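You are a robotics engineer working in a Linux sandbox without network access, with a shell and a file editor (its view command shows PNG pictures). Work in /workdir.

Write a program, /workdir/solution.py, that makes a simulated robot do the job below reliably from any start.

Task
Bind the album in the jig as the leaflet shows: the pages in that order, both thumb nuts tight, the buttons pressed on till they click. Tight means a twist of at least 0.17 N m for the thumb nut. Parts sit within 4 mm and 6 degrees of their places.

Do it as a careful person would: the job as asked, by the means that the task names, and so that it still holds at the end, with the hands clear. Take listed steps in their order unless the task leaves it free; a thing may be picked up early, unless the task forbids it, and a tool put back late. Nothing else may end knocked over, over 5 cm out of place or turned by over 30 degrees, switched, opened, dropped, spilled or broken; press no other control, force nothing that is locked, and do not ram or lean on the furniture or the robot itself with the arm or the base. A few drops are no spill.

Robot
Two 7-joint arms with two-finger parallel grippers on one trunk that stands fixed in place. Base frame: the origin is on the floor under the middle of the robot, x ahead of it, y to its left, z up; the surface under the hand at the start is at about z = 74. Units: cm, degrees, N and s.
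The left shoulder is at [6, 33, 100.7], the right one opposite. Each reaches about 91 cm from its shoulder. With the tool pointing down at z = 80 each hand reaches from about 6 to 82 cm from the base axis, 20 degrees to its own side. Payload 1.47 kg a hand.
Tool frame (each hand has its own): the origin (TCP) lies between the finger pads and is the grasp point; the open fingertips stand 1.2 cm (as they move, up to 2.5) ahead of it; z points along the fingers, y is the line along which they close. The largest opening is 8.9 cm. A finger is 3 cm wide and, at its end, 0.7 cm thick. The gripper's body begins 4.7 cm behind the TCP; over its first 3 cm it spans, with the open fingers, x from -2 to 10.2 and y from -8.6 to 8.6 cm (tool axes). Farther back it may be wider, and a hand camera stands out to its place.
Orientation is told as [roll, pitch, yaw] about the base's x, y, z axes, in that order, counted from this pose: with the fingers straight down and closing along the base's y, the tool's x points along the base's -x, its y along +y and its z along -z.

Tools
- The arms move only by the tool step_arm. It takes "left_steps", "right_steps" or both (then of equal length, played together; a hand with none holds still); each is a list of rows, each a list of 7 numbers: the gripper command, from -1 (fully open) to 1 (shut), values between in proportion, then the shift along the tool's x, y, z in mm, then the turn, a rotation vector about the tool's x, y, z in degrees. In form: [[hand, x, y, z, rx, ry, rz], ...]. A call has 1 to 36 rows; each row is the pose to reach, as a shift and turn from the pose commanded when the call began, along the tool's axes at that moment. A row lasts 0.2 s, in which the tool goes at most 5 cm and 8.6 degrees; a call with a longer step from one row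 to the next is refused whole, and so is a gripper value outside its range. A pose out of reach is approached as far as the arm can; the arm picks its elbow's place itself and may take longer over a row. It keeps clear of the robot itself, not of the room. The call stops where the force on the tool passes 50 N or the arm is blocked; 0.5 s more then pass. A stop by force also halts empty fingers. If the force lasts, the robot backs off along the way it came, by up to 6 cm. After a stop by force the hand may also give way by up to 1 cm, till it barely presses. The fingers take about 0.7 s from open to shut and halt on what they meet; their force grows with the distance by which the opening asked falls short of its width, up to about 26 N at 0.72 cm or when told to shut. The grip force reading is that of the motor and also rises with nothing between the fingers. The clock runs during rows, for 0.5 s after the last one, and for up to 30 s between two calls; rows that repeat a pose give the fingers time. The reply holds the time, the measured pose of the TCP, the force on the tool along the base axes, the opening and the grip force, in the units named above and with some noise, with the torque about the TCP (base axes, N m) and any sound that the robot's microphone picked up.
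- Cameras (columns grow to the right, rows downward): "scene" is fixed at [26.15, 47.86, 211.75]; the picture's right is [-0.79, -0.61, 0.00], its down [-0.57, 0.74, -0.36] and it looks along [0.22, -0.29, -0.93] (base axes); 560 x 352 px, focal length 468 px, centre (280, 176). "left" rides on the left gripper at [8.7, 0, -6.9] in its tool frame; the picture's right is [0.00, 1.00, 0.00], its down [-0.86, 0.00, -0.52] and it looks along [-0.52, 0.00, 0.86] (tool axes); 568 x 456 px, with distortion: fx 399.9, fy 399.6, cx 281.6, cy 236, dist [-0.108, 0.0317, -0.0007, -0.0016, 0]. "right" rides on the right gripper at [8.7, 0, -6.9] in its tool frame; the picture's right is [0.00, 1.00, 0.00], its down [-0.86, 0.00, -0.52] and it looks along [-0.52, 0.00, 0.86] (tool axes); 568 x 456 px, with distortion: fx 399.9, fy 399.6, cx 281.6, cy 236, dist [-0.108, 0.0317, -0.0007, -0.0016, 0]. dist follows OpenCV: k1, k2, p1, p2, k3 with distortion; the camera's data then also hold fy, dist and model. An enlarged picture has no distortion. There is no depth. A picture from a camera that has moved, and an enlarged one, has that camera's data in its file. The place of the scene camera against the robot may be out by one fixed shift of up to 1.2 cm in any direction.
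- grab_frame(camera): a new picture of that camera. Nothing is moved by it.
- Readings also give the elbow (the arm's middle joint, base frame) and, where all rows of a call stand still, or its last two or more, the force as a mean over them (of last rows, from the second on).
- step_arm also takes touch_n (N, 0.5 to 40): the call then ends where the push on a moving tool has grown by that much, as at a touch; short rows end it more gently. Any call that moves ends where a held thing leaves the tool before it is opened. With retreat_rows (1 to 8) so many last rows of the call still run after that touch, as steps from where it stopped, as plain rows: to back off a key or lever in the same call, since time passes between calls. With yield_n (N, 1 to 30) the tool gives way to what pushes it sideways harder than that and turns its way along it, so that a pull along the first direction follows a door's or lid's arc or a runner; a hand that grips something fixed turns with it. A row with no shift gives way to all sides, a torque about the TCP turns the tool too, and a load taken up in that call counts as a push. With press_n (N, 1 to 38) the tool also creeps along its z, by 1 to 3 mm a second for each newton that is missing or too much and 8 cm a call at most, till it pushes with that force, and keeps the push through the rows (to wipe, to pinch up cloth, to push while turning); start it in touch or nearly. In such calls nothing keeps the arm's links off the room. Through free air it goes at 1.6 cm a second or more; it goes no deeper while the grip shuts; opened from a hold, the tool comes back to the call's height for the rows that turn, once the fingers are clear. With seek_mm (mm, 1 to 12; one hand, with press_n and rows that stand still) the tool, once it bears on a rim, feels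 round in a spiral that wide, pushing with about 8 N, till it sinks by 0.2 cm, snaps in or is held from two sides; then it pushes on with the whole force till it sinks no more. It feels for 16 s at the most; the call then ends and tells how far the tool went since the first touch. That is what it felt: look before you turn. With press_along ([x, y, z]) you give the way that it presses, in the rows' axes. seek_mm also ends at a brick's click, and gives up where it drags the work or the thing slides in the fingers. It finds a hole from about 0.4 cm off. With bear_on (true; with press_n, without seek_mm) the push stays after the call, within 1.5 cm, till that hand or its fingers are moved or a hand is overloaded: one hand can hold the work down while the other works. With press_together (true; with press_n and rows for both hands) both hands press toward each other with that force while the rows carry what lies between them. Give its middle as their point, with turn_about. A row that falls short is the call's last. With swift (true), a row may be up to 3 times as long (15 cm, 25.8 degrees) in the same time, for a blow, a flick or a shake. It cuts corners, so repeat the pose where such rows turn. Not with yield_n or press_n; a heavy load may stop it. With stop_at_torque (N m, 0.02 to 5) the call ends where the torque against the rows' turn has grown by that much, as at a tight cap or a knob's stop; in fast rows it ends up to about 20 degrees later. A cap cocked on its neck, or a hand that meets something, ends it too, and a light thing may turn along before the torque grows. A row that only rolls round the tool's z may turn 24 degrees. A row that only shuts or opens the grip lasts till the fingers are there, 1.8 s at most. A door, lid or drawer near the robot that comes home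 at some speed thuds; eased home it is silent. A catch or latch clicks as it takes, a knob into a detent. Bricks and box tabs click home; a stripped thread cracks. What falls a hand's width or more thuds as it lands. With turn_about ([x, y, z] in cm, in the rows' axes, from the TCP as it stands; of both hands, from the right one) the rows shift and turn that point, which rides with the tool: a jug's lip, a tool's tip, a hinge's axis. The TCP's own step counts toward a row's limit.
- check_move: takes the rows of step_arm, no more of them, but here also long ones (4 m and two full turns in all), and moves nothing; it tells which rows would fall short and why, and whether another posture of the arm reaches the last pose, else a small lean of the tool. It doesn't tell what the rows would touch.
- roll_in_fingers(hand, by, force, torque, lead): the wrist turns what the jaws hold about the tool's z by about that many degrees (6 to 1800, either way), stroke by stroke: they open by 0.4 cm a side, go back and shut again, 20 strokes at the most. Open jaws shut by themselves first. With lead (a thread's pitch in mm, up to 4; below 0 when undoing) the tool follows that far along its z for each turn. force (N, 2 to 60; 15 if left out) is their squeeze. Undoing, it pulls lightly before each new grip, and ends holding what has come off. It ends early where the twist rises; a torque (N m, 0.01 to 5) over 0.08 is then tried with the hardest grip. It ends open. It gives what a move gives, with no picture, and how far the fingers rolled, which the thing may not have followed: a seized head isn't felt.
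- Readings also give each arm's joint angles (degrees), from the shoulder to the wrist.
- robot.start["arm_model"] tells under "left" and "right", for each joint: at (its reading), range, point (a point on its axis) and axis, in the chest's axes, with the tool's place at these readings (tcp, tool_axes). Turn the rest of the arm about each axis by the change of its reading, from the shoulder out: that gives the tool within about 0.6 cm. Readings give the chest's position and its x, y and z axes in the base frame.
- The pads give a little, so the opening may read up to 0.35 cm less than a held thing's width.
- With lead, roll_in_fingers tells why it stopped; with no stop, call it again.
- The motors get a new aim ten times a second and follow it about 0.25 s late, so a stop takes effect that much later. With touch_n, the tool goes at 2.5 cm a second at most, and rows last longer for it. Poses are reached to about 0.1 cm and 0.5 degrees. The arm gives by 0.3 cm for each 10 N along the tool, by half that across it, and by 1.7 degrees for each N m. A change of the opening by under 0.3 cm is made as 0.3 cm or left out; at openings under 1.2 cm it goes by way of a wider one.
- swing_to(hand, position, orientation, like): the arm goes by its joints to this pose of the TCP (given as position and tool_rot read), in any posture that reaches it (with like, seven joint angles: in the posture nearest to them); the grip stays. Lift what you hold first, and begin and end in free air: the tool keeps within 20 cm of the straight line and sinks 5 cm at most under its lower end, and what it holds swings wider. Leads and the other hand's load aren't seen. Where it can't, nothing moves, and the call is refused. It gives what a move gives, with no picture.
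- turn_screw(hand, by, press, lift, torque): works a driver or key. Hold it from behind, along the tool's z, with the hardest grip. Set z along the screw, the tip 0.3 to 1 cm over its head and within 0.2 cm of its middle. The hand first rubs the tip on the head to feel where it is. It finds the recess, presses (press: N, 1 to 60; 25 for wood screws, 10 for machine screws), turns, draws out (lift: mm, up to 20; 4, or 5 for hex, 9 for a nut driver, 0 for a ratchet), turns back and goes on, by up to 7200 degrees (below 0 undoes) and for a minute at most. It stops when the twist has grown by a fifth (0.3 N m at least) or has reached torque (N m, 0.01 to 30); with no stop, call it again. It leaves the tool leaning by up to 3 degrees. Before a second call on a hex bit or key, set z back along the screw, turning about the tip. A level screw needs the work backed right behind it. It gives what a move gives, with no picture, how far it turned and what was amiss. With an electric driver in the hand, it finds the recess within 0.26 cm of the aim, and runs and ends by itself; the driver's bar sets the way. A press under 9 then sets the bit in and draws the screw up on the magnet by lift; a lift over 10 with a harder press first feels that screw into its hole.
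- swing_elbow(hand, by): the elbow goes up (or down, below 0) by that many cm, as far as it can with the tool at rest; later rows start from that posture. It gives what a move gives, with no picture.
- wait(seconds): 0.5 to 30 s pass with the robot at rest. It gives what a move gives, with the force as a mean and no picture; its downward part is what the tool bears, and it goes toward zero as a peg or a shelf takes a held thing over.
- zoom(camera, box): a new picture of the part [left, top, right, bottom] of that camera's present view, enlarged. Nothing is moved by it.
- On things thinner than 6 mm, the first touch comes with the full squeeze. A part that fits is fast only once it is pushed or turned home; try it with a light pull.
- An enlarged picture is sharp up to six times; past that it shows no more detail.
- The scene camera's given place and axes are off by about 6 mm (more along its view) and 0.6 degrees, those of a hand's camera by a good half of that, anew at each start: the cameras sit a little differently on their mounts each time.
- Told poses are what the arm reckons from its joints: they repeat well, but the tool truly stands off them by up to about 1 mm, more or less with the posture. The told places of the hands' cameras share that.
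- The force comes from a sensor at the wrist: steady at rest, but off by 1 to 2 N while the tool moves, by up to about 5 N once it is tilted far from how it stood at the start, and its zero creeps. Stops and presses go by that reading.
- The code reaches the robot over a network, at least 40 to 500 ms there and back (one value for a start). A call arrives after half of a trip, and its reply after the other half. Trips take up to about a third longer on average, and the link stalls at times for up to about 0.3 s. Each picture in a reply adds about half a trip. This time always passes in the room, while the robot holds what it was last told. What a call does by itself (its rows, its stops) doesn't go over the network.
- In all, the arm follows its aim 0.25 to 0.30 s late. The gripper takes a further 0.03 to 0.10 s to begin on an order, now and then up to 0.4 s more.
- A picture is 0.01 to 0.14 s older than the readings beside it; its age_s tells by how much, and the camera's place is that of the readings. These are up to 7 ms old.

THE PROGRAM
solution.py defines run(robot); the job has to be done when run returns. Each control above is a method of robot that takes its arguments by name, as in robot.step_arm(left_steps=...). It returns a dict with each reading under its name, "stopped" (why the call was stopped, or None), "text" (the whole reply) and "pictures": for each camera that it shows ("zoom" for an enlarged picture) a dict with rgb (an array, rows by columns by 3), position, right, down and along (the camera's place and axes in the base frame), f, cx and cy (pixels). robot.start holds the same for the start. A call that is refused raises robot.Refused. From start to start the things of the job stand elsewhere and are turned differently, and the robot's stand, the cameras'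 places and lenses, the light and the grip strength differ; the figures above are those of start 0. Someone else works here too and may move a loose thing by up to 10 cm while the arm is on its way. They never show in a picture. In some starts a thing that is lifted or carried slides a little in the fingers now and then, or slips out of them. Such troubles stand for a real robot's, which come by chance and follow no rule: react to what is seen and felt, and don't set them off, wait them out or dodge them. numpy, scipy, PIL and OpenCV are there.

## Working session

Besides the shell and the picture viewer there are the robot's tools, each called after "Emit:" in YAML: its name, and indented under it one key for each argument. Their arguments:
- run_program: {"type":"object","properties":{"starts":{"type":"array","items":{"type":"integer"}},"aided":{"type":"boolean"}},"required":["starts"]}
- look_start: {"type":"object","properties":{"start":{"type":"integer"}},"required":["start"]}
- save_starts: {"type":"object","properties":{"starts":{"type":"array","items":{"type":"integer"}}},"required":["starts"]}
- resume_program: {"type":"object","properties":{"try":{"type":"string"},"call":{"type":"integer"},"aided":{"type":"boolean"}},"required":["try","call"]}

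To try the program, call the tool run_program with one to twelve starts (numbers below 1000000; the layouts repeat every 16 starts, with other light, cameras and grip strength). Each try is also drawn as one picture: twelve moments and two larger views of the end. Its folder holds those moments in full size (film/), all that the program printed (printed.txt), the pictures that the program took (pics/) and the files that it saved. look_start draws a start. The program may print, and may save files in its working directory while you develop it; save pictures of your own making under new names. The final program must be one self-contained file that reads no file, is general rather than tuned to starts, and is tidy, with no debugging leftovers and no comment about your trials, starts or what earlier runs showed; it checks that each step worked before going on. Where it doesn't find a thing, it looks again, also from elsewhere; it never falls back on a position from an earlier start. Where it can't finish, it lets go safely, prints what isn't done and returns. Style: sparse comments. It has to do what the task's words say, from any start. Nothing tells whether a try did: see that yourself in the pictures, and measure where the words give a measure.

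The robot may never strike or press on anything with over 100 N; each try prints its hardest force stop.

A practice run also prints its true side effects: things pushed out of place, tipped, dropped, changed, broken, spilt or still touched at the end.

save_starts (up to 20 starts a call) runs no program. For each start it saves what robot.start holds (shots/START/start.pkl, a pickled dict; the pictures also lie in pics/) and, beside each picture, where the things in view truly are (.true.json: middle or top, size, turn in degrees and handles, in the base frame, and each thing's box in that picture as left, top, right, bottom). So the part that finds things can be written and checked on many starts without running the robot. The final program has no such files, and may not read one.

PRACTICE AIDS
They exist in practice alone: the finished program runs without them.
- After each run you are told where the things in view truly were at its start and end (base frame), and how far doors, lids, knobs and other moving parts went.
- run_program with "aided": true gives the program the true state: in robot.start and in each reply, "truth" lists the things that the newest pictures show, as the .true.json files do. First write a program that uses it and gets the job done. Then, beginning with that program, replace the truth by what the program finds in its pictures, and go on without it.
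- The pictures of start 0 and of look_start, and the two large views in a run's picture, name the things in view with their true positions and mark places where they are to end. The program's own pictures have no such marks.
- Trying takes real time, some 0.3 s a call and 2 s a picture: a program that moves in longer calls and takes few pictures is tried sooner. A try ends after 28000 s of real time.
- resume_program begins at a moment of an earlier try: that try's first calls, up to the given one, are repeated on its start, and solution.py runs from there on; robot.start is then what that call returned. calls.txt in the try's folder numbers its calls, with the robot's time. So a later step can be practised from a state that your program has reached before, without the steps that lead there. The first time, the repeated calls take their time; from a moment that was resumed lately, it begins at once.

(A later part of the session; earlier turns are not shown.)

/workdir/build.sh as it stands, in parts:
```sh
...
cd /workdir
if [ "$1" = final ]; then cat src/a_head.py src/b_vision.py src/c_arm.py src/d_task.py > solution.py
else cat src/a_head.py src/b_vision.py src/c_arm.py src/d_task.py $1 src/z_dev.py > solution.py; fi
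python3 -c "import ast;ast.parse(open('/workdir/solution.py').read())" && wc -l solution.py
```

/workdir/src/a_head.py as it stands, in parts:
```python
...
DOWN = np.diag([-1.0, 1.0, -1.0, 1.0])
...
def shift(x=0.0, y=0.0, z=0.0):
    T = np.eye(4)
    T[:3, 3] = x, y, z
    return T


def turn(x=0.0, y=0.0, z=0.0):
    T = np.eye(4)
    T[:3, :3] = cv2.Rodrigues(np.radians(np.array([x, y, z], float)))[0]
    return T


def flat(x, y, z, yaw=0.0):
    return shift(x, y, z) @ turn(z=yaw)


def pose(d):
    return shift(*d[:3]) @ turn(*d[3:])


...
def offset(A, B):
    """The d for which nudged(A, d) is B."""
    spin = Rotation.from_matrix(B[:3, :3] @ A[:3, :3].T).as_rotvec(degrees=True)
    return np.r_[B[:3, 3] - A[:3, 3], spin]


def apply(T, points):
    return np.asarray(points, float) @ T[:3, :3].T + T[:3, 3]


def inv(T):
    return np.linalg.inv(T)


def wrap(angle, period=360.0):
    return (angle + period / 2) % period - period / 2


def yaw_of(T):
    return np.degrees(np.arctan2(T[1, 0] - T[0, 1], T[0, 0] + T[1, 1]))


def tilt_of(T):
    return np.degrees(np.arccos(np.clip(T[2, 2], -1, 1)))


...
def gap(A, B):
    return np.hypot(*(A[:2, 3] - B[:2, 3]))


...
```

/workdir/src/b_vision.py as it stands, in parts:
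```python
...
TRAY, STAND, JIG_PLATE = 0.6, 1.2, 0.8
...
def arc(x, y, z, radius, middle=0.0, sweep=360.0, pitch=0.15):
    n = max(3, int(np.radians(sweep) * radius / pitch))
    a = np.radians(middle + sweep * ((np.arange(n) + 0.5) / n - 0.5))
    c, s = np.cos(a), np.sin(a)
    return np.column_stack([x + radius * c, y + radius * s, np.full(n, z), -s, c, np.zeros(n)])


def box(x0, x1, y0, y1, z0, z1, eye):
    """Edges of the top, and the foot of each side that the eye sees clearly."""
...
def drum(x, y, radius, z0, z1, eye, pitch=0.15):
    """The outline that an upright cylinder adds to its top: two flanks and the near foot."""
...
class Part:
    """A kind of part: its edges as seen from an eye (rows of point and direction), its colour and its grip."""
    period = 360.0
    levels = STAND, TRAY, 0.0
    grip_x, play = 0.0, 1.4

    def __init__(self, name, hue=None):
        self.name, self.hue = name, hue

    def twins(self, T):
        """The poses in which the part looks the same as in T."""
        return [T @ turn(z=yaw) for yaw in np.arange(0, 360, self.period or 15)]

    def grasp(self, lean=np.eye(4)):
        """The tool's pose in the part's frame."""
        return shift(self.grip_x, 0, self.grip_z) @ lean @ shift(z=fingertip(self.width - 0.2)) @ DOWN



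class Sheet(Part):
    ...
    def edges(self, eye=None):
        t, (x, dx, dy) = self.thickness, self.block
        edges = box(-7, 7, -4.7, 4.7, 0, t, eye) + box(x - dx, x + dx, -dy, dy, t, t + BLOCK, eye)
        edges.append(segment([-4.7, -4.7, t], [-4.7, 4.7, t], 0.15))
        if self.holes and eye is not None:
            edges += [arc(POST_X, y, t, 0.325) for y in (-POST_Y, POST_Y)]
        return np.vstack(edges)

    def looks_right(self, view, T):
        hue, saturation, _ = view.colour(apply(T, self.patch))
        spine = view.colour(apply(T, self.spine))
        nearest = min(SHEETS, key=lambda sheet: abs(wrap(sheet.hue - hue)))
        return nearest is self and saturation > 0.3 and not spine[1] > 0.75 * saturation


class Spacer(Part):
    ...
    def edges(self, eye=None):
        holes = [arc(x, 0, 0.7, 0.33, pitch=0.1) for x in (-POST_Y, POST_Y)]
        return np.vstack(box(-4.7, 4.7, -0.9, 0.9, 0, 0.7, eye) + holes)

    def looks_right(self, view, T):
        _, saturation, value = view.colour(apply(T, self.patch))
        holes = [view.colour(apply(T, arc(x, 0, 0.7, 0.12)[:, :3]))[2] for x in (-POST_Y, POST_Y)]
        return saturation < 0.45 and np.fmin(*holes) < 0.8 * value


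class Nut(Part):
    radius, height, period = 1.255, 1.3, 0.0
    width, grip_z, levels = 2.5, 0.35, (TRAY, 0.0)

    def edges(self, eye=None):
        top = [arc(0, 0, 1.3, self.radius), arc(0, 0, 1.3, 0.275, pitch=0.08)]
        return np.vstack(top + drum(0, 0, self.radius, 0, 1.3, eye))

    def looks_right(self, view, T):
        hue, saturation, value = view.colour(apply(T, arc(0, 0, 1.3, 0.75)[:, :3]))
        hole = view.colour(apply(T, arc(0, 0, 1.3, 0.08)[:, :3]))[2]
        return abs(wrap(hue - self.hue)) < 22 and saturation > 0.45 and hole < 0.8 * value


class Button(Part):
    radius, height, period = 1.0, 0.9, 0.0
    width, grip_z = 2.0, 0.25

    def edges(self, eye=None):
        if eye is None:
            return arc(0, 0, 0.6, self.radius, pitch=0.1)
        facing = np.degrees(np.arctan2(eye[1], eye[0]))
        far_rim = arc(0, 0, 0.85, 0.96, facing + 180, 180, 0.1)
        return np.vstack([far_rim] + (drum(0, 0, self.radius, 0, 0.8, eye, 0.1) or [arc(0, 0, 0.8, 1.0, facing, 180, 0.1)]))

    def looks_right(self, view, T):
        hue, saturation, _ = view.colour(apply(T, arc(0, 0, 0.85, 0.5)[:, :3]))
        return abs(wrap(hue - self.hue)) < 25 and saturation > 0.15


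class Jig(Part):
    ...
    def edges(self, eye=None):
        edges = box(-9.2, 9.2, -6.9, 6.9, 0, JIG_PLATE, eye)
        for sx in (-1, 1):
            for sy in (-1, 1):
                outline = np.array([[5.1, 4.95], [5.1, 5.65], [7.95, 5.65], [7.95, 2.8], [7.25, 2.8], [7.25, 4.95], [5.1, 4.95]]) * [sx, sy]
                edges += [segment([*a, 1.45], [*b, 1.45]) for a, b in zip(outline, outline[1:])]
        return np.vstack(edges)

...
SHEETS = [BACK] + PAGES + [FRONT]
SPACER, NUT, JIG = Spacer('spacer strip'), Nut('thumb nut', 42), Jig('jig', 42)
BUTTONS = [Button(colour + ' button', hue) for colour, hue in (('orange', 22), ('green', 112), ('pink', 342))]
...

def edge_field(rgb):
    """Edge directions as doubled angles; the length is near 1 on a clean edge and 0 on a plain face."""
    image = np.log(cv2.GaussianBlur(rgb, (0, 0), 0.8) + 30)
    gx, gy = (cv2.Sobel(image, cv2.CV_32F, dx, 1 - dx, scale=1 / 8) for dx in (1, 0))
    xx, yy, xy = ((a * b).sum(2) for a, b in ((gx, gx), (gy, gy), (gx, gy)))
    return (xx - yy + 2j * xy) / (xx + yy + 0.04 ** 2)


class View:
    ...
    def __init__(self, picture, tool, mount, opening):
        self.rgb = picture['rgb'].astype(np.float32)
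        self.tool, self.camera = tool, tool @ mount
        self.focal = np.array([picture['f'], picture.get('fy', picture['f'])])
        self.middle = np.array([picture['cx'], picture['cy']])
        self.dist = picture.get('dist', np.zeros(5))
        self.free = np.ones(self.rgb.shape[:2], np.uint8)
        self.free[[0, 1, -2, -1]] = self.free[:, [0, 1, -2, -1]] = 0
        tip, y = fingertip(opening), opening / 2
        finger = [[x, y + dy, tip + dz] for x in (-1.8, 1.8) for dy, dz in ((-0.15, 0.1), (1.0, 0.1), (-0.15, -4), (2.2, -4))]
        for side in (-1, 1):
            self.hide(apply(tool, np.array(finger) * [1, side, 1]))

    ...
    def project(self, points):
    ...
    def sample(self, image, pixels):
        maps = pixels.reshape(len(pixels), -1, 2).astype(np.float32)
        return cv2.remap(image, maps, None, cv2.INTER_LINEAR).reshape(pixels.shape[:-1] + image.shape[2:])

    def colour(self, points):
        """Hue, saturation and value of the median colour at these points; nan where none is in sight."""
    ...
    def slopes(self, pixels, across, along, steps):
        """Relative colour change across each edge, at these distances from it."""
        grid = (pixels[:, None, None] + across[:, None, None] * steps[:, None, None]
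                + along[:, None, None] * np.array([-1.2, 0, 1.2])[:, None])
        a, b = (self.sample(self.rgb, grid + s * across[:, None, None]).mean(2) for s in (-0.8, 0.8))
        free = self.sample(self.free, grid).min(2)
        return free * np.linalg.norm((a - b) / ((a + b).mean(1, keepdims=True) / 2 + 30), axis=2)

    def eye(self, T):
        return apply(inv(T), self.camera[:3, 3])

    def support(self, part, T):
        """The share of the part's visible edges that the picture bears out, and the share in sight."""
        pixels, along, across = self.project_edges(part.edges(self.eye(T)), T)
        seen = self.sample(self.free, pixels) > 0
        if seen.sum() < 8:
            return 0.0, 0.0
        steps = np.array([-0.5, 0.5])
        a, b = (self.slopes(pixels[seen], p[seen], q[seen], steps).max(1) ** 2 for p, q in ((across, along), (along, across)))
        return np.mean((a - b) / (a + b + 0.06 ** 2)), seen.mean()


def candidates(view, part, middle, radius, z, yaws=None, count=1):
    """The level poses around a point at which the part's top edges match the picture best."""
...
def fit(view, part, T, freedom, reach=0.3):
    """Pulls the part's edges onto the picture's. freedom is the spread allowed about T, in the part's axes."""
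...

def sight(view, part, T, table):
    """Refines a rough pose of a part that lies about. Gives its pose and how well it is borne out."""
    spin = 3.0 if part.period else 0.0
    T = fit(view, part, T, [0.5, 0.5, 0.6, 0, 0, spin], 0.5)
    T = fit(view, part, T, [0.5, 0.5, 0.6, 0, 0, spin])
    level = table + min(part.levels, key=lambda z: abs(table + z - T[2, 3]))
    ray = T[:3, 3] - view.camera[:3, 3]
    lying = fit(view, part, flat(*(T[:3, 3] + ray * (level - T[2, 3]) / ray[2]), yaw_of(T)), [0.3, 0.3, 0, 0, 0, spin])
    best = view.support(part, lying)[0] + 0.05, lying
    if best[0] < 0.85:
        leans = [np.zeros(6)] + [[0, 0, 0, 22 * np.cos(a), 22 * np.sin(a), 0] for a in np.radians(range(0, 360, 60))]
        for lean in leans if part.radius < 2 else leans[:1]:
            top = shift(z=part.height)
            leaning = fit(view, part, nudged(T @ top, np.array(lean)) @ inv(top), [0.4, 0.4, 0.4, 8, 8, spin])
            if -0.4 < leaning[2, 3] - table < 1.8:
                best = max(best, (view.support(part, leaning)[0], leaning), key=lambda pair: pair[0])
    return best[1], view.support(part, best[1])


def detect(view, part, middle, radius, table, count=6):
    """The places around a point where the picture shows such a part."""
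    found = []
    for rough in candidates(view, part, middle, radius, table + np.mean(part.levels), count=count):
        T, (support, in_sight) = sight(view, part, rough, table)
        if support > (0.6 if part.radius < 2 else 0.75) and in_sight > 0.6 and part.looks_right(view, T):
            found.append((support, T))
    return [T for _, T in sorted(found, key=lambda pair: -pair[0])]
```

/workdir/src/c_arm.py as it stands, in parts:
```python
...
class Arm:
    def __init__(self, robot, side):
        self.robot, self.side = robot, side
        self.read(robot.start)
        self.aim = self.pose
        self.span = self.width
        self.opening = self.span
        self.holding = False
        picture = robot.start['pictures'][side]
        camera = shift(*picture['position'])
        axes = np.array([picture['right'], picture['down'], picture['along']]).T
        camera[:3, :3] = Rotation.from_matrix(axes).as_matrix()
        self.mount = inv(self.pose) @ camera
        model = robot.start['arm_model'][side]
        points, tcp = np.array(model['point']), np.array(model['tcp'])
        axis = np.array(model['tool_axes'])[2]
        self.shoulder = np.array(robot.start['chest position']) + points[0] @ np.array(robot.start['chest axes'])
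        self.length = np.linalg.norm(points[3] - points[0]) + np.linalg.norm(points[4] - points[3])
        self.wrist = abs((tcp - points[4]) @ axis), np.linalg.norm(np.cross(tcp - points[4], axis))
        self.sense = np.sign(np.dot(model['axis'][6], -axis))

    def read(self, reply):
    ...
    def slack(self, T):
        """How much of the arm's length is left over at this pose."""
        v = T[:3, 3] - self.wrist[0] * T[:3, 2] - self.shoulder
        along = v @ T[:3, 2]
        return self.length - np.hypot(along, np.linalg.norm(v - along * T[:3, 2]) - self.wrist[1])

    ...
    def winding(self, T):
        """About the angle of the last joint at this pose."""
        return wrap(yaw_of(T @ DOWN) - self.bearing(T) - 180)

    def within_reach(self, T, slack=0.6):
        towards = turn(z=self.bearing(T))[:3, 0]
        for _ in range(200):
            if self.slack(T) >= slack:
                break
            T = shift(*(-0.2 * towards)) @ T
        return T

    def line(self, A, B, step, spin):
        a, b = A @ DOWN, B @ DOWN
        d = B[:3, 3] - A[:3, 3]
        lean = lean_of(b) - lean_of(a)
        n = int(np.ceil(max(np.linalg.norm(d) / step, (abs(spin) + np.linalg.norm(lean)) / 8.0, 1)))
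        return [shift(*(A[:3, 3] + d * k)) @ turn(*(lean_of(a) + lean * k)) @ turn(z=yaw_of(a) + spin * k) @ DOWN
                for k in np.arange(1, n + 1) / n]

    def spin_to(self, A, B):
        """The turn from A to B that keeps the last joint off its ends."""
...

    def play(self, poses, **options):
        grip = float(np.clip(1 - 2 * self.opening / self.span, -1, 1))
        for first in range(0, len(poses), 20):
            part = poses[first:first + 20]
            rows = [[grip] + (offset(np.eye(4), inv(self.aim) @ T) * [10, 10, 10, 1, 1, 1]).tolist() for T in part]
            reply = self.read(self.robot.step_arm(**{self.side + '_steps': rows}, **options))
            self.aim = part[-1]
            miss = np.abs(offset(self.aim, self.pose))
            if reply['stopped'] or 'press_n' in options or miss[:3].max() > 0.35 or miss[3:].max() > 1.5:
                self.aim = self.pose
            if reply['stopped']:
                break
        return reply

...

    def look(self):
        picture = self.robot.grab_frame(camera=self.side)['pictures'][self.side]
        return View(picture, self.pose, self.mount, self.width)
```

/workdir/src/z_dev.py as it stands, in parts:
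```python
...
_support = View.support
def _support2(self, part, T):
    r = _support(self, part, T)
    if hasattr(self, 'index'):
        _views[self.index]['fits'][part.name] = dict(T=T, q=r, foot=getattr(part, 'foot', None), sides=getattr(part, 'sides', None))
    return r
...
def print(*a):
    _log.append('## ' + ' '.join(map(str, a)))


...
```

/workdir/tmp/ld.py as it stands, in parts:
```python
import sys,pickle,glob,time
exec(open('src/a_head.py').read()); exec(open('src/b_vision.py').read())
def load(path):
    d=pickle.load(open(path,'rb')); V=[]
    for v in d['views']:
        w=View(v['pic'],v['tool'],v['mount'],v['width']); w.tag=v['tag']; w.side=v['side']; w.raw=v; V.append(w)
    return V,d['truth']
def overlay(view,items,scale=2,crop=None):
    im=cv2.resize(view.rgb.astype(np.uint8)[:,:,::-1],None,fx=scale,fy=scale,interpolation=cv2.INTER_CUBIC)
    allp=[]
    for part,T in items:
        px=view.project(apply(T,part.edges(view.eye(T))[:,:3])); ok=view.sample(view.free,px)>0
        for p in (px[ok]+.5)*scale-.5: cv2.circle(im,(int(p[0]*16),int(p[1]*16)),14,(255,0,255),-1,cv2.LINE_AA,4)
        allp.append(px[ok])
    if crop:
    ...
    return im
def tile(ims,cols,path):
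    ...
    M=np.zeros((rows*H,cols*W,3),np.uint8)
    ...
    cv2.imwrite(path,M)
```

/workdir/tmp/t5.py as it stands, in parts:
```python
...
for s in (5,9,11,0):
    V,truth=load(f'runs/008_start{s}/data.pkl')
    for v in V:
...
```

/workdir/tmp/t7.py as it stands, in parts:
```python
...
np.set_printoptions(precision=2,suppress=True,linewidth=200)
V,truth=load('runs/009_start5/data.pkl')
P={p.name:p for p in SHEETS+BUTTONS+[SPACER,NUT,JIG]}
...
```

View /workdir/tmp/a.png

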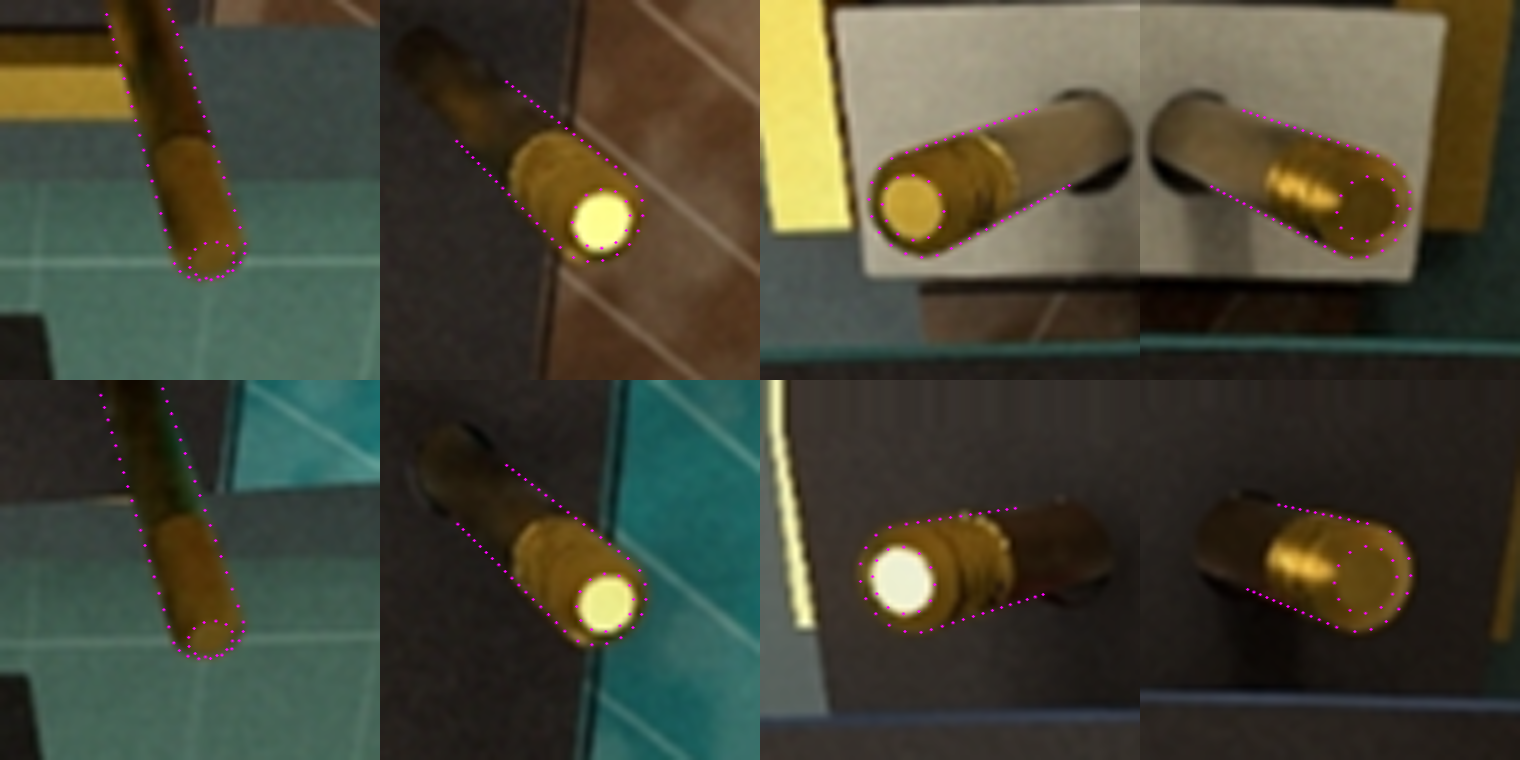

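```bash
cd /workdir && python3 - <<'E'
s=open('src/c_arm.py').read()
s=s.replace("        self.holding = False\n","        self.held = 0.0\n")
a=s.index('    def play(self'); b=s.index('    def look(self')
s=s[:a]+'''    def can(self, T, rise=4.0):
        return self.slack(T) > 0.6 and self.slack(shift(z=rise) @ T) > 0.3 and abs(self.winding(T)) < 173

    def play(self, poses, **options):
        """Goes through the poses. True if nothing stopped the hand."""
        grip = float(np.clip(1 - 2 * self.opening / self.span, -1, 1))
        while poses:
            rows = []
            for T in poses[:36]:
                row = offset(np.eye(4), inv(self.aim) @ T)
                if rows and np.linalg.norm(row[3:]) > 165:
                    break
                rows.append([grip, *(10 * row[:3]), *row[3:]])
            reply = self.robot.step_arm(**{self.side + '_steps': np.array(rows).tolist()}, **options)
            self.aim, poses = poses[len(rows) - 1], poses[len(rows):]
            self.read(reply)
            miss = np.abs(offset(self.aim, self.pose))
            if reply['stopped'] or 'press_n' in options or miss[:3].max() > 0.35 or miss[3:].max() > 1.5:
                self.aim = self.pose
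            if self.width < self.held - 0.4:
                self.held = 0.0
                raise Slipped
            if reply['stopped']:
                return False
        return True

    def go(self, T, step=3.5, **options):
        return self.play(self.line(self.aim, T, step, wrap(yaw_of(T @ DOWN) - yaw_of(self.aim @ DOWN))), **options)

    def creep(self, T, step, **options):
        """Like go, and makes good what the last move fell short by."""
        print('   creep from miss', offset(self.aim, self.pose).round(2))
        self.aim = self.pose
        return self.go(T, step, **options)

    def set_opening(self, opening):
        self.opening, self.held = min(opening, self.span), 0.0
        self.play([self.aim])

    def travel(self, T, floor):
        """Up, across and down to T. floor(pose) is the least height of the TCP on the way."""
        def raised(P, z):
            return self.within_reach(shift(z=max(0, z - P[2, 3])) @ P)

        way = self.line(self.aim, T, 3.5, self.spin_to(self.aim, T))
        floors = ndimage.grey_dilation([floor(P) for P in [self.aim] + way], structure=-2.5 * np.abs(np.arange(-3, 4)))
        way = [raised(P, z) for P, z in zip([self.aim] + way, floors)]
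        poses = self.line(self.aim, way[0], 3.0, 0) + way[1:] + self.line(way[-1], T, 3.0, 0)
        return self.play([B for A, B in zip([self.aim] + poses, poses) if not np.allclose(A, B)] or [T])

'''+s[b:]
open('src/c_arm.py','w').write(s)

s=open('src/b_vision.py').read()
a=s.index('def sight(')
s=s[:a]+'''def sight(view, part, T, table):
    """Refines a rough pose of a part that lies about. Gives how well the picture bears it out, and the pose."""
    spin = 3.0 if part.period else 0.0
    T = flat(*T[:3, 3], yaw_of(T))
    for reach in (0.5, 0.3):
        T = fit(view, part, T, [0.5, 0.5, 0.6, 0, 0, spin], reach)
    level = table + min(part.levels, key=lambda z: abs(table + z - T[2, 3]))
    ray = T[:3, 3] - view.camera[:3, 3]
    lying = fit(view, part, flat(*(T[:3, 3] + ray * (level - T[2, 3]) / ray[2]), yaw_of(T)), [0.3, 0.3, 0, 0, 0, spin])
    best = view.support(part, lying) + 0.05, lying
    if 0.3 < best[0] < 0.87:
        top = shift(z=part.height)
        leans = [turn(22 * np.cos(a), 22 * np.sin(a)) for a in np.radians(range(0, 360, 60)) if part.radius < 2]
        for lean in [np.eye(4)] + leans:
            leaning = fit(view, part, lying @ top @ lean @ inv(top), [0.4, 0.4, 0.4, 8, 8, spin])
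            if -0.2 < leaning[2, 3] - table < 1.8 and view.support(part, leaning) > best[0]:
                best = view.support(part, leaning), leaning
    return best


def detect(view, part, middle, radius, table):
    """The poses around a point at which the picture shows such a part, each with its support."""
    key = type(part), part.height, part.width, radius
    if key not in view.matches:
        rough = candidates(view, part, middle, radius, table + np.mean(part.levels), count=9)
        view.matches[key] = [sight(view, part, T, table) for T in rough]
    return [(support, T) for support, T in view.matches[key] if support > part.sure and part.looks_right(view, T)]


def distinct(found):
    """The poses, best first, without repeats."""
    poses = []
    for _, T in sorted(found, key=lambda pair: -pair[0]):
        if all(gap(T, P) > 1.7 for P in poses):
            poses.append(T)
    return poses
'''
s=s.replace('''    def support(self, part, T):
        """The share of the part's visible edges that the picture bears out, and the share in sight."""''','''    def support(self, part, T, in_sight=0.55):
        """The share of the part's visible edges that the picture bears out; 0 if too few are in sight."""''')
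s=s.replace('''        if seen.sum() < 8:
            return 0.0, 0.0
''','''        if seen.mean() < in_sight:
            return 0.0
''')
s=s.replace("return np.mean((a - b) / (a + b + 0.06 ** 2)), seen.mean()","return float(np.mean((a - b) / (a + b + 0.06 ** 2)))")
s=s.replace("        self.free = np.ones(self.rgb.shape[:2], np.uint8)\n","        self.matches = {}\n        self.free = np.ones(self.rgb.shape[:2], np.uint8)\n")
s=s.replace("    grip_x, play = 0.0, 1.4\n","    width, grip_x, play, sure = 0.0, 0.0, 1.4, 0.75\n")
s=s.replace("    width, grip_z, levels = 2.5, 0.35, (TRAY, 0.0)\n","    width, grip_z, levels, sure = 2.5, 0.35, (TRAY, 0.0), 0.65\n")
s=s.replace("    width, grip_z = 2.0, 0.25\n","    width, grip_z, sure = 2.0, 0.25, 0.6\n")
s=s.replace('''        hue, saturation, _ = view.colour(apply(T, arc(0, 0, 0.85, 0.5)[:, :3]))
        return abs(wrap(hue - self.hue)) < 25 and saturation > 0.15
''','''        hue, saturation, value = view.colour(apply(T, arc(0, 0, 0.85, 0.5)[:, :3]))
        middle = view.colour(apply(T, arc(0, 0, 0.9, 0.1)[:, :3]))[2]
        spread, least = (11, 0.6) if self.hue == 22 else (28, 0.15)
        return abs(wrap(hue - self.hue)) < spread and saturation > least and middle > 0.8 * value
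''')
s=s.replace("return abs(wrap(hue - self.hue)) < 22 and saturation > 0.45 and hole < 0.8 * value","return abs(wrap(hue - self.hue)) < 22 and (saturation > 0.55 or value > 0.93) and hole < 0.8 * value")
open('src/b_vision.py','w').write(s)
s=open('src/z_dev.py').read()
s=s.replace('''def _support2(self, part, T):
    r = _support(self, part, T)''','''def _support2(self, part, T, *a):
    r = _support(self, part, T, *a)''')
open('src/z_dev.py','w').write(s)
E
cat > tmp/t6.py <<'E'
exec(open('tmp/ld.py').read())
for path in sys.argv[1:]:
    V,truth=load(f'runs/{path}/data.pkl')
    V=[v for v in V if v.tag.startswith(('survey','overlook'))][:3]
    t=time.time(); out=[]
    for part in [JIG]+SHEETS+[SPACER,NUT]+BUTTONS:
        F=[]
        for v in V:
            c=v.camera[:3,3]+v.camera[:3,2]*(75-v.camera[2,3])/v.camera[2,2]
            F+=detect(v,part,c,24,74)
        o=[]
        for T in distinct(F):
            q=[a for a,b in F if b is T][0]
            tr=[x for x in truth if part.name.split()[0] in x['name']]
            if tr:
                near=min(tr,key=lambda x:np.hypot(*(T[:2,3]-x['centre'][:2]))); dd=np.hypot(*(T[:2,3]-near['centre'][:2]))
                o.append('%.2f%s%s'%(q,'' if dd<1 else ' FALSE(%.0f,%.0f)'%tuple(T[:2,3]),' t%.0f/%d'%(tilt_of(T),near['tilt']) if tilt_of(T)>3 or near['tilt'] else ''))
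            else: o.append('%.2f(%.0f,%.0f)'%(q,*T[:2,3]))
        out.append(part.name[:3]+':'+','.join(o))
    print(path,'%.0fs'%(time.time()-t),' '.join(out),flush=True)
E
python3 tmp/t6.py 009_start5 008_start9 008_start11 & python3 tmp/t6.py 008_start0 008_start13 008_start18; wait
```

```text
009_start5 46s jig:0.81 bro:0.97 yel:0.94 tea:0.97 red:0.98 blu:0.98 pur:0.96 spa:1.02,1.01,0.99,0.97 thu:0.90 t0/26 ora:0.98(71,-15) gre:0.89 pin:0.90
008_start0 47s jig: bro:0.93 yel:0.96 tea:0.93 red: blu:0.97 pur:0.94 spa:1.01,1.01,1.00,0.99,0.99 thu:0.93,0.87 ora:0.94(77,-4) gre:0.97 pin:0.78
008_start13 46s jig:0.89 bro:0.93 yel:0.92 tea:0.95 red:0.93 blu:0.97 pur:0.96 spa:1.02,1.01,1.01,0.98,0.94 thu:0.97 t0/22,0.84 t0/23 ora:0.94(72,-8) gre:0.96 pin:0.64 FALSE(68,-7)
008_start9 46s jig:0.85 bro:0.93 yel:0.90 tea:0.97 red:0.93 blu:0.93 pur:0.92 spa:1.02,1.01,1.00,1.00,0.92 thu:0.95,0.94 ora:0.93(71,-10) gre:0.97 pin:0.69 FALSE(67,-9)
008_start11 47s jig: bro:0.92 yel:0.96 tea:0.96 red:0.94 blu:0.98,0.75 FALSE(72,-26) pur:0.98 spa:1.02,1.01,1.00,0.98,0.93 thu:0.94,0.94 t0/23 ora:0.93(72,-9) gre:0.94 pin:0.60 FALSE(68,-8)
008_start18 47s jig: bro:0.94 yel:0.93 tea:0.97 red:0.95 blu: pur:0.94 spa:1.02,1.01,1.01,1.01,0.97 thu:1.00,0.93 ora:0.96(76,-20) gre:0.95 pin:0.75
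```

```bash
cd /workdir && cat > tmp/t8.py <<'E'
exec(open('tmp/ld.py').read())
def crop(v,items,c3,n,sc):
    c=v.project(np.array([c3]))[0].round()
    im=cv2.resize(cv2.getRectSubPix(v.rgb,(n,n),tuple(c)).clip(0,255).astype(np.uint8)[:,:,::-1],None,fx=sc,fy=sc,interpolation=cv2.INTER_CUBIC)
    for P,T in items:
        for p in (v.project(apply(T,P.edges(v.eye(T))[:,:3]))-c+n/2)*sc-.5: cv2.circle(im,(int(p[0]*16),int(p[1]*16)),16,(255,255,0),-1,cv2.LINE_AA,4)
    return im
if __name__=='__main__':
  ims=[]
  for s in (5,11,13):
    V,truth=load(f'runs/008_start{s}/data.pkl')
    v=[v for v in V if v.tag=='jig'][0]; t=truth[0]
    T=fit(v,JIG,flat(*t['centre'][:2],74,t['yaw']),[.5,.5,.5,0,0,2],.5); print(T[:3,3],v.support(JIG,T))
    for sx,sy in ((1,1),(-1,-1)): ims.append(crop(v,[(JIG,T)],apply(T,[7.3*sx,5*sy,1]),100,3))
    v=[v for v in V if v.tag=='button'][0]
    for t in truth:
        if 'button' in t['name']:
            T=fit(v,BUTTONS[0],flat(*t['centre'][:2],75.2),[.5,.5,0,0,0,0],.5); ims.append(crop(v,[(BUTTONS[0],T)],apply(T,[0,0,.4]),75,4))
            print(t['name'],v.support(BUTTONS[0],T))
    t=max([t for t in truth if 'nut' in t['name']],key=lambda t:t['tilt'])
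    v=[v for v in V if v.tag=='nut'][-1]
    q,T=sight(v,NUT,candidates(v,NUT,t['centre'],1.5,74.3)[0],74); ims.append(crop(v,[(NUT,T)],apply(T,[0,0,.6]),100,3)); print('nut',q,tilt_of(T),t['tilt'])
  tile(ims,5,'tmp/a.png')
E
python3 tmp/t8.py
```

```text
[59.32807895  3.39145389 74.09719005] 0.832563042640686
pink snap button 0.8494913578033447
green snap button 0.9348019361495972
nut 0.46850313544273375 0.0 26
[52.00882816  7.98724558 73.41526276] 0.8307120203971863
pink snap button 0.7946531176567078
green snap button 0.9316478371620178
nut 0.7536276578903198 22.314935813873475 23
[62.93132934 11.68880863 74.522995  ] 0.8243776559829712
pink snap button 0.876541018486023
green snap button 0.9438190460205078
nut 0.8133400678634644 22.562555627858305 23
```

View /workdir/tmp/a.png

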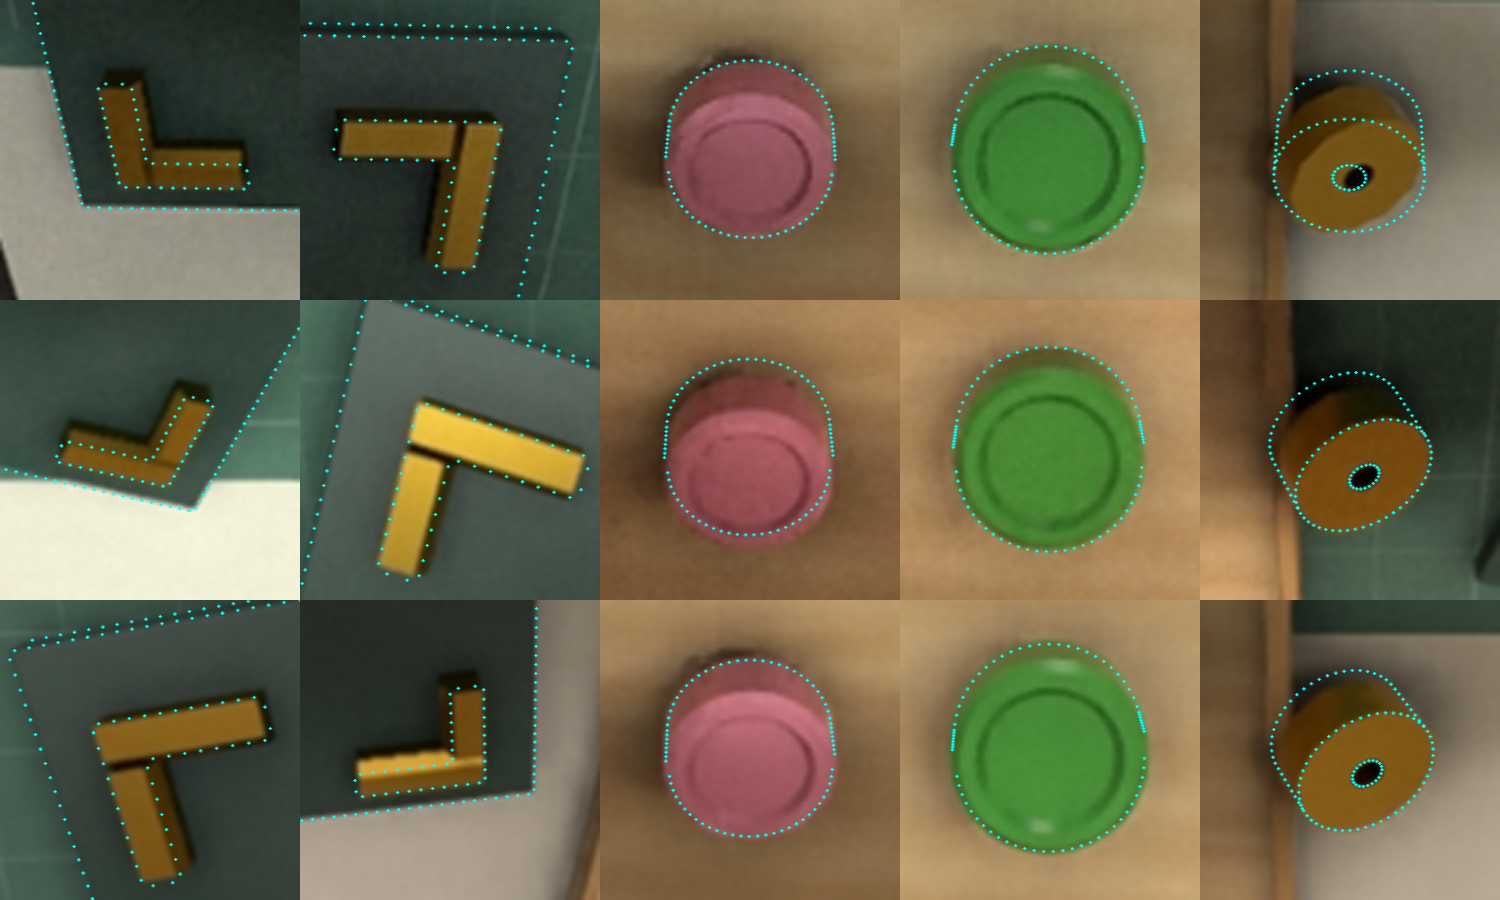

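```bash
cd /workdir && cat > tmp/t9.py <<'E'
exec(open('tmp/ld.py').read())
V,truth=load('runs/009_start5/data.pkl')
def rect(v,T,xs,ys,z):
    g=np.stack([*np.meshgrid(xs,ys),np.full((len(ys),len(xs)),z)],-1)
    im=v.sample(v.rgb,v.project(apply(T,g))); im=(255*(im/255)**.6).clip(0,255).astype(np.uint8)[:,:,::-1].copy()
    for x in np.arange(np.ceil(min(xs)*2)/2,max(xs),.5):
        j=int(np.argmin(abs(xs-x))); im[::6,j]=(255,255,0); cv2.putText(im,'%.1f'%x,(j,10),0,.3,(255,255,255),1)
    for y in np.arange(np.ceil(min(ys)*2)/2,max(ys),.5):
        j=int(np.argmin(abs(ys-y))); im[j,::6]=(255,255,0); cv2.putText(im,'%.1f'%y,(0,j),0,.3,(255,255,255),1)
    return im
T=flat(59.03,3.47,74,-90); ims=[]
for i,sx,sy in ((11,-1,1),(11,-1,-1),(13,-1,1),(13,-1,-1),(22,-1,1),(14,-1,1),(11,1,1),(17,-1,-1)):
    ims.append(rect(V[i],T,sx*np.arange(4.6,9.6,.013),sy*np.arange(2.4,7.3,.013),1.47)); e=V[i].eye(T); cv2.putText(ims[-1],'%.1f %.1f %.1f'%tuple(e),(100,370),0,.5,(0,255,255),1)
tile(ims,4,'tmp/a.png')
E
python3 tmp/t9.py
```

```text
(no output)
```

View /workdir/tmp/a.png

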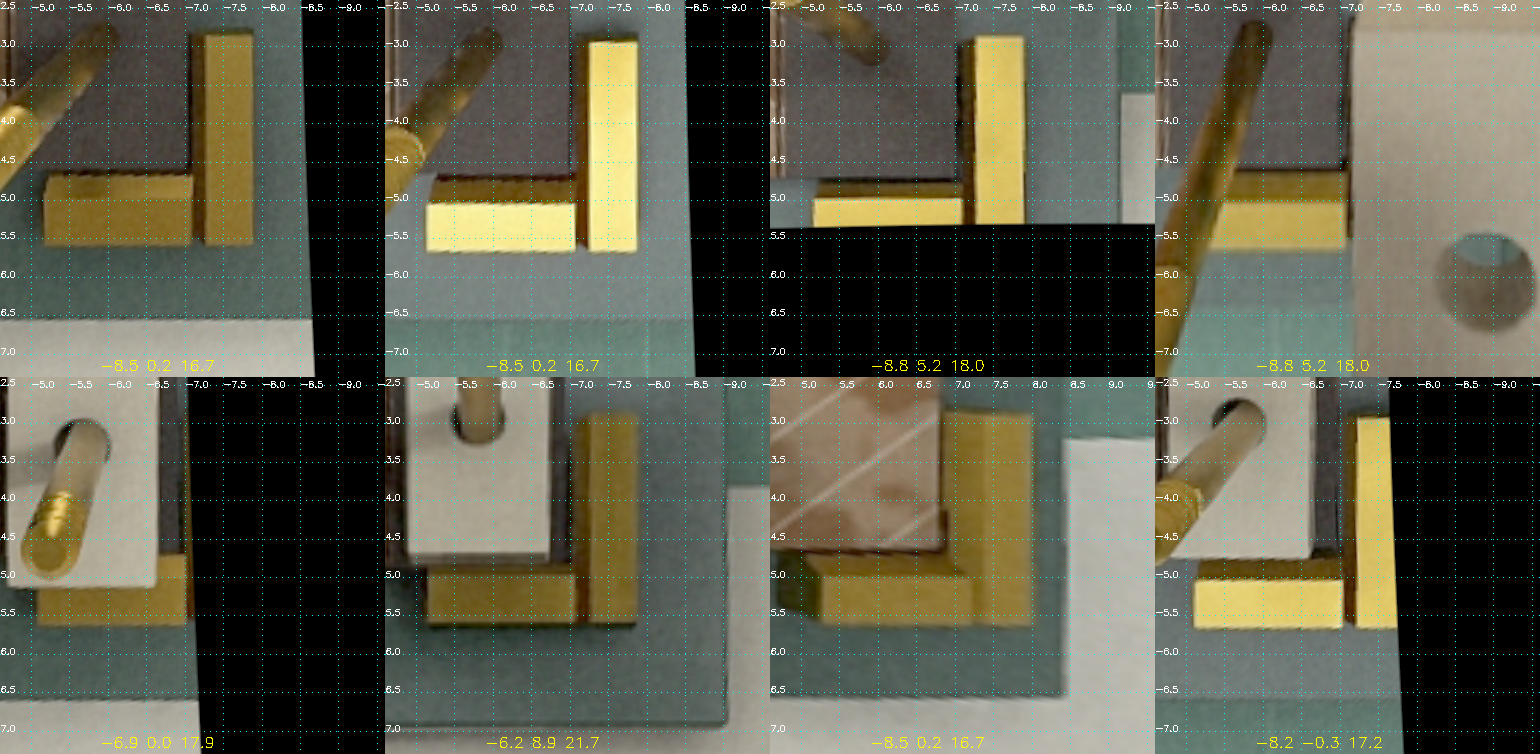

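```bash
cd /workdir && python3 - <<'E'
s=open('src/b_vision.py').read()
a=s.index("        edges = box(-9.2, 9.2"); b=s.index("    def looks_right(self, view, T):\n        corners")
s=s[:a]+'''        edges = box(-9.2, 9.2, -6.9, 6.9, 0, 0.7, eye)
        for sx in (-1, 1):
            for sy in (-1, 1):
                for xs, ys in (((7.29, 7.9), (2.9, 5.62)), ((5.1, 7.1), (5.0, 5.62))):
                    edges += box(*sorted(sx * x for x in xs), *sorted(sy * y for y in ys), 0.8, 1.47, None)
        return np.vstack(edges)

'''+s[b:]
a=s.index("        if eye is None:\n            return arc(0, 0, 0.6"); b=s.index("    def looks_right(self, view, T):\n        hue, saturation, value = view.colour(apply(T, arc(0, 0, 0.85")
s=s[:a]+'''        if eye is None:
            return arc(0, 0, 0.6, self.radius, pitch=0.1)
        facing = np.degrees(np.arctan2(eye[1], eye[0]))
        top = [arc(0, 0, 0.8, 0.99, facing + 180, 180, 0.1), arc(0, 0, 0.88, 0.66, pitch=0.12)]
        return np.vstack(top + (drum(0, 0, self.radius, 0, 0.8, eye, 0.1) or [arc(0, 0, 0.8, 1.0, facing, 180, 0.1)]))

'''+s[b:]
s=s.replace('''def edge_field(rgb):''','''def vivid(change):
    """A colour change with its hue part doubled, so that shadows count for less."""
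    return 2 * change - change.mean(-1, keepdims=True)


def edge_field(rgb):''')
s=s.replace("gx, gy = (cv2.Sobel(image, cv2.CV_32F, dx, 1 - dx, scale=1 / 8) for dx in (1, 0))","gx, gy = (vivid(cv2.Sobel(image, cv2.CV_32F, dx, 1 - dx, scale=1 / 8)) for dx in (1, 0))")
s=s.replace("np.linalg.norm((a - b) / ((a + b).mean(1, keepdims=True) / 2 + 30), axis=2)","np.linalg.norm(vivid((a - b) / ((a + b).mean(1, keepdims=True) / 2 + 30)), axis=2)")
s=s.replace('''    def grasp(self''','''    def centred(self, view, T):
        return T

    def grasp(self''')
s=s.replace('''        return np.vstack(top + drum(0, 0, self.radius, 0, 1.3, eye))
''','''        return np.vstack(top + drum(0, 0, self.radius, 0, 1.3, eye))

    def centred(self, view, T):
        """T moved onto the dark hole nearby."""
        grid = np.stack([*np.meshgrid(*[np.arange(-0.6, 0.61, 0.04)] * 2), np.full((31, 31), self.height)], -1)
        shade = cv2.GaussianBlur(view.sample(view.rgb, view.project(apply(T, grid))).sum(2), (0, 0), 3)
        return T @ shift(*grid.reshape(-1, 3)[shade.argmin(), :2])
''')
a=s.index('def sight('); b=s.index('def detect(')
s=s[:a]+'''def sight(view, part, T, table):
    """Refines a rough pose of a part that lies about. Gives how well the picture bears it out, and the pose."""
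    def at_height(P, z):
        ray = apply(P, [0, 0, part.height]) - view.camera[:3, 3]
        return shift(*(ray * (z - P[2, 3]) / ray[2])) @ P

    spin = 3.0 if part.period else 0.0
    top = shift(z=part.height)
    T = rough = part.centred(view, flat(*apply(T, [0, 0, part.height]), yaw_of(T)) @ inv(top))
    for reach in (0.5, 0.3):
        T = fit(view, part, T, [0.5, 0.5, 0.6, 0, 0, spin], reach)
    level = table + min(part.levels, key=lambda z: abs(table + z - T[2, 3]))
    lying = fit(view, part, at_height(T, level), [0.3, 0.3, 0, 0, 0, spin])
    best = view.support(part, lying) + 0.03, lying
    if part.radius > 2:
        starts = [T] if 0.4 < best[0] < 0.87 else []
    elif part is NUT or best[0] < 0.8:
        leans = [turn(22 * np.cos(a), 22 * np.sin(a)) for a in np.radians(range(0, 360, 60))]
        starts = [at_height(rough @ top @ lean @ inv(top), table + 0.45) for lean in leans]
    else:
        starts = []
    for start in starts:
        leaning = fit(view, part, start, [0.3, 0.3, 0.2, 8, 8, spin], 0.15)
        if -0.2 < leaning[2, 3] - table < 1.8 and tilt_of(leaning) < 40 and view.support(part, leaning) > best[0]:
            best = view.support(part, leaning), leaning
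    return best


'''+s[b:]
open('src/b_vision.py','w').write(s)
E
cat > tmp/t10.py <<'E'
exec(open('tmp/t8.py').read().split("if __name__")[0])
ims=[]
for s in (5,11,13,0,9,18):
    V,truth=load(f'runs/008_start{s}/data.pkl')
    for v in V:
        if v.tag in('nut','button'):
            for t in truth:
                P=NUT if 'nut' in t['name'] else BUTTONS[0] if 'button' in t['name'] else None
                if P is None or (P is NUT)!=(v.tag=='nut'): continue
                T=flat(*t['centre'][:2],t['centre'][2]-P.height/2)
                if v.support(P,T,.9)==0: continue
                q,T=sight(v,P,shift(.2,-.2)@T,74); im=crop(v,[(P,T)],apply(T,[0,0,.6]),100,2)
                cv2.putText(im,'%.2f t%.0f/%d z%.1f/%.1f'%(q,tilt_of(T),t['tilt'],apply(T,[0,0,P.height/2])[2],t['centre'][2]),(2,12),0,.45,(255,255,255),1); ims.append(im)
tile(ims,8,'tmp/a.png')
E
python3 tmp/t10.py & python3 tmp/t6.py 009_start5 008_start11 ; wait
```

```text
009_start5 53s jig:0.86 bro:0.95 yel:0.93 tea:0.96 red:0.97 blu:0.97 pur:0.94 spa:1.00,0.99,0.97,0.95 thu:0.95 t27/26,0.74 t24/24 ora:0.97(71,-15) gre:0.88 pin:0.88
008_start11 53s jig: bro:0.91 yel:0.96,0.76 FALSE(51,42) tea:0.95 red:0.94 blu:0.97 pur:0.97 spa:1.00,0.99,0.98,0.96,0.92 thu:0.95,0.93 t21/23 ora:0.89(72,-8) gre:0.89 pin:0.76 t16/0,0.62 FALSE(61,-19)
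```

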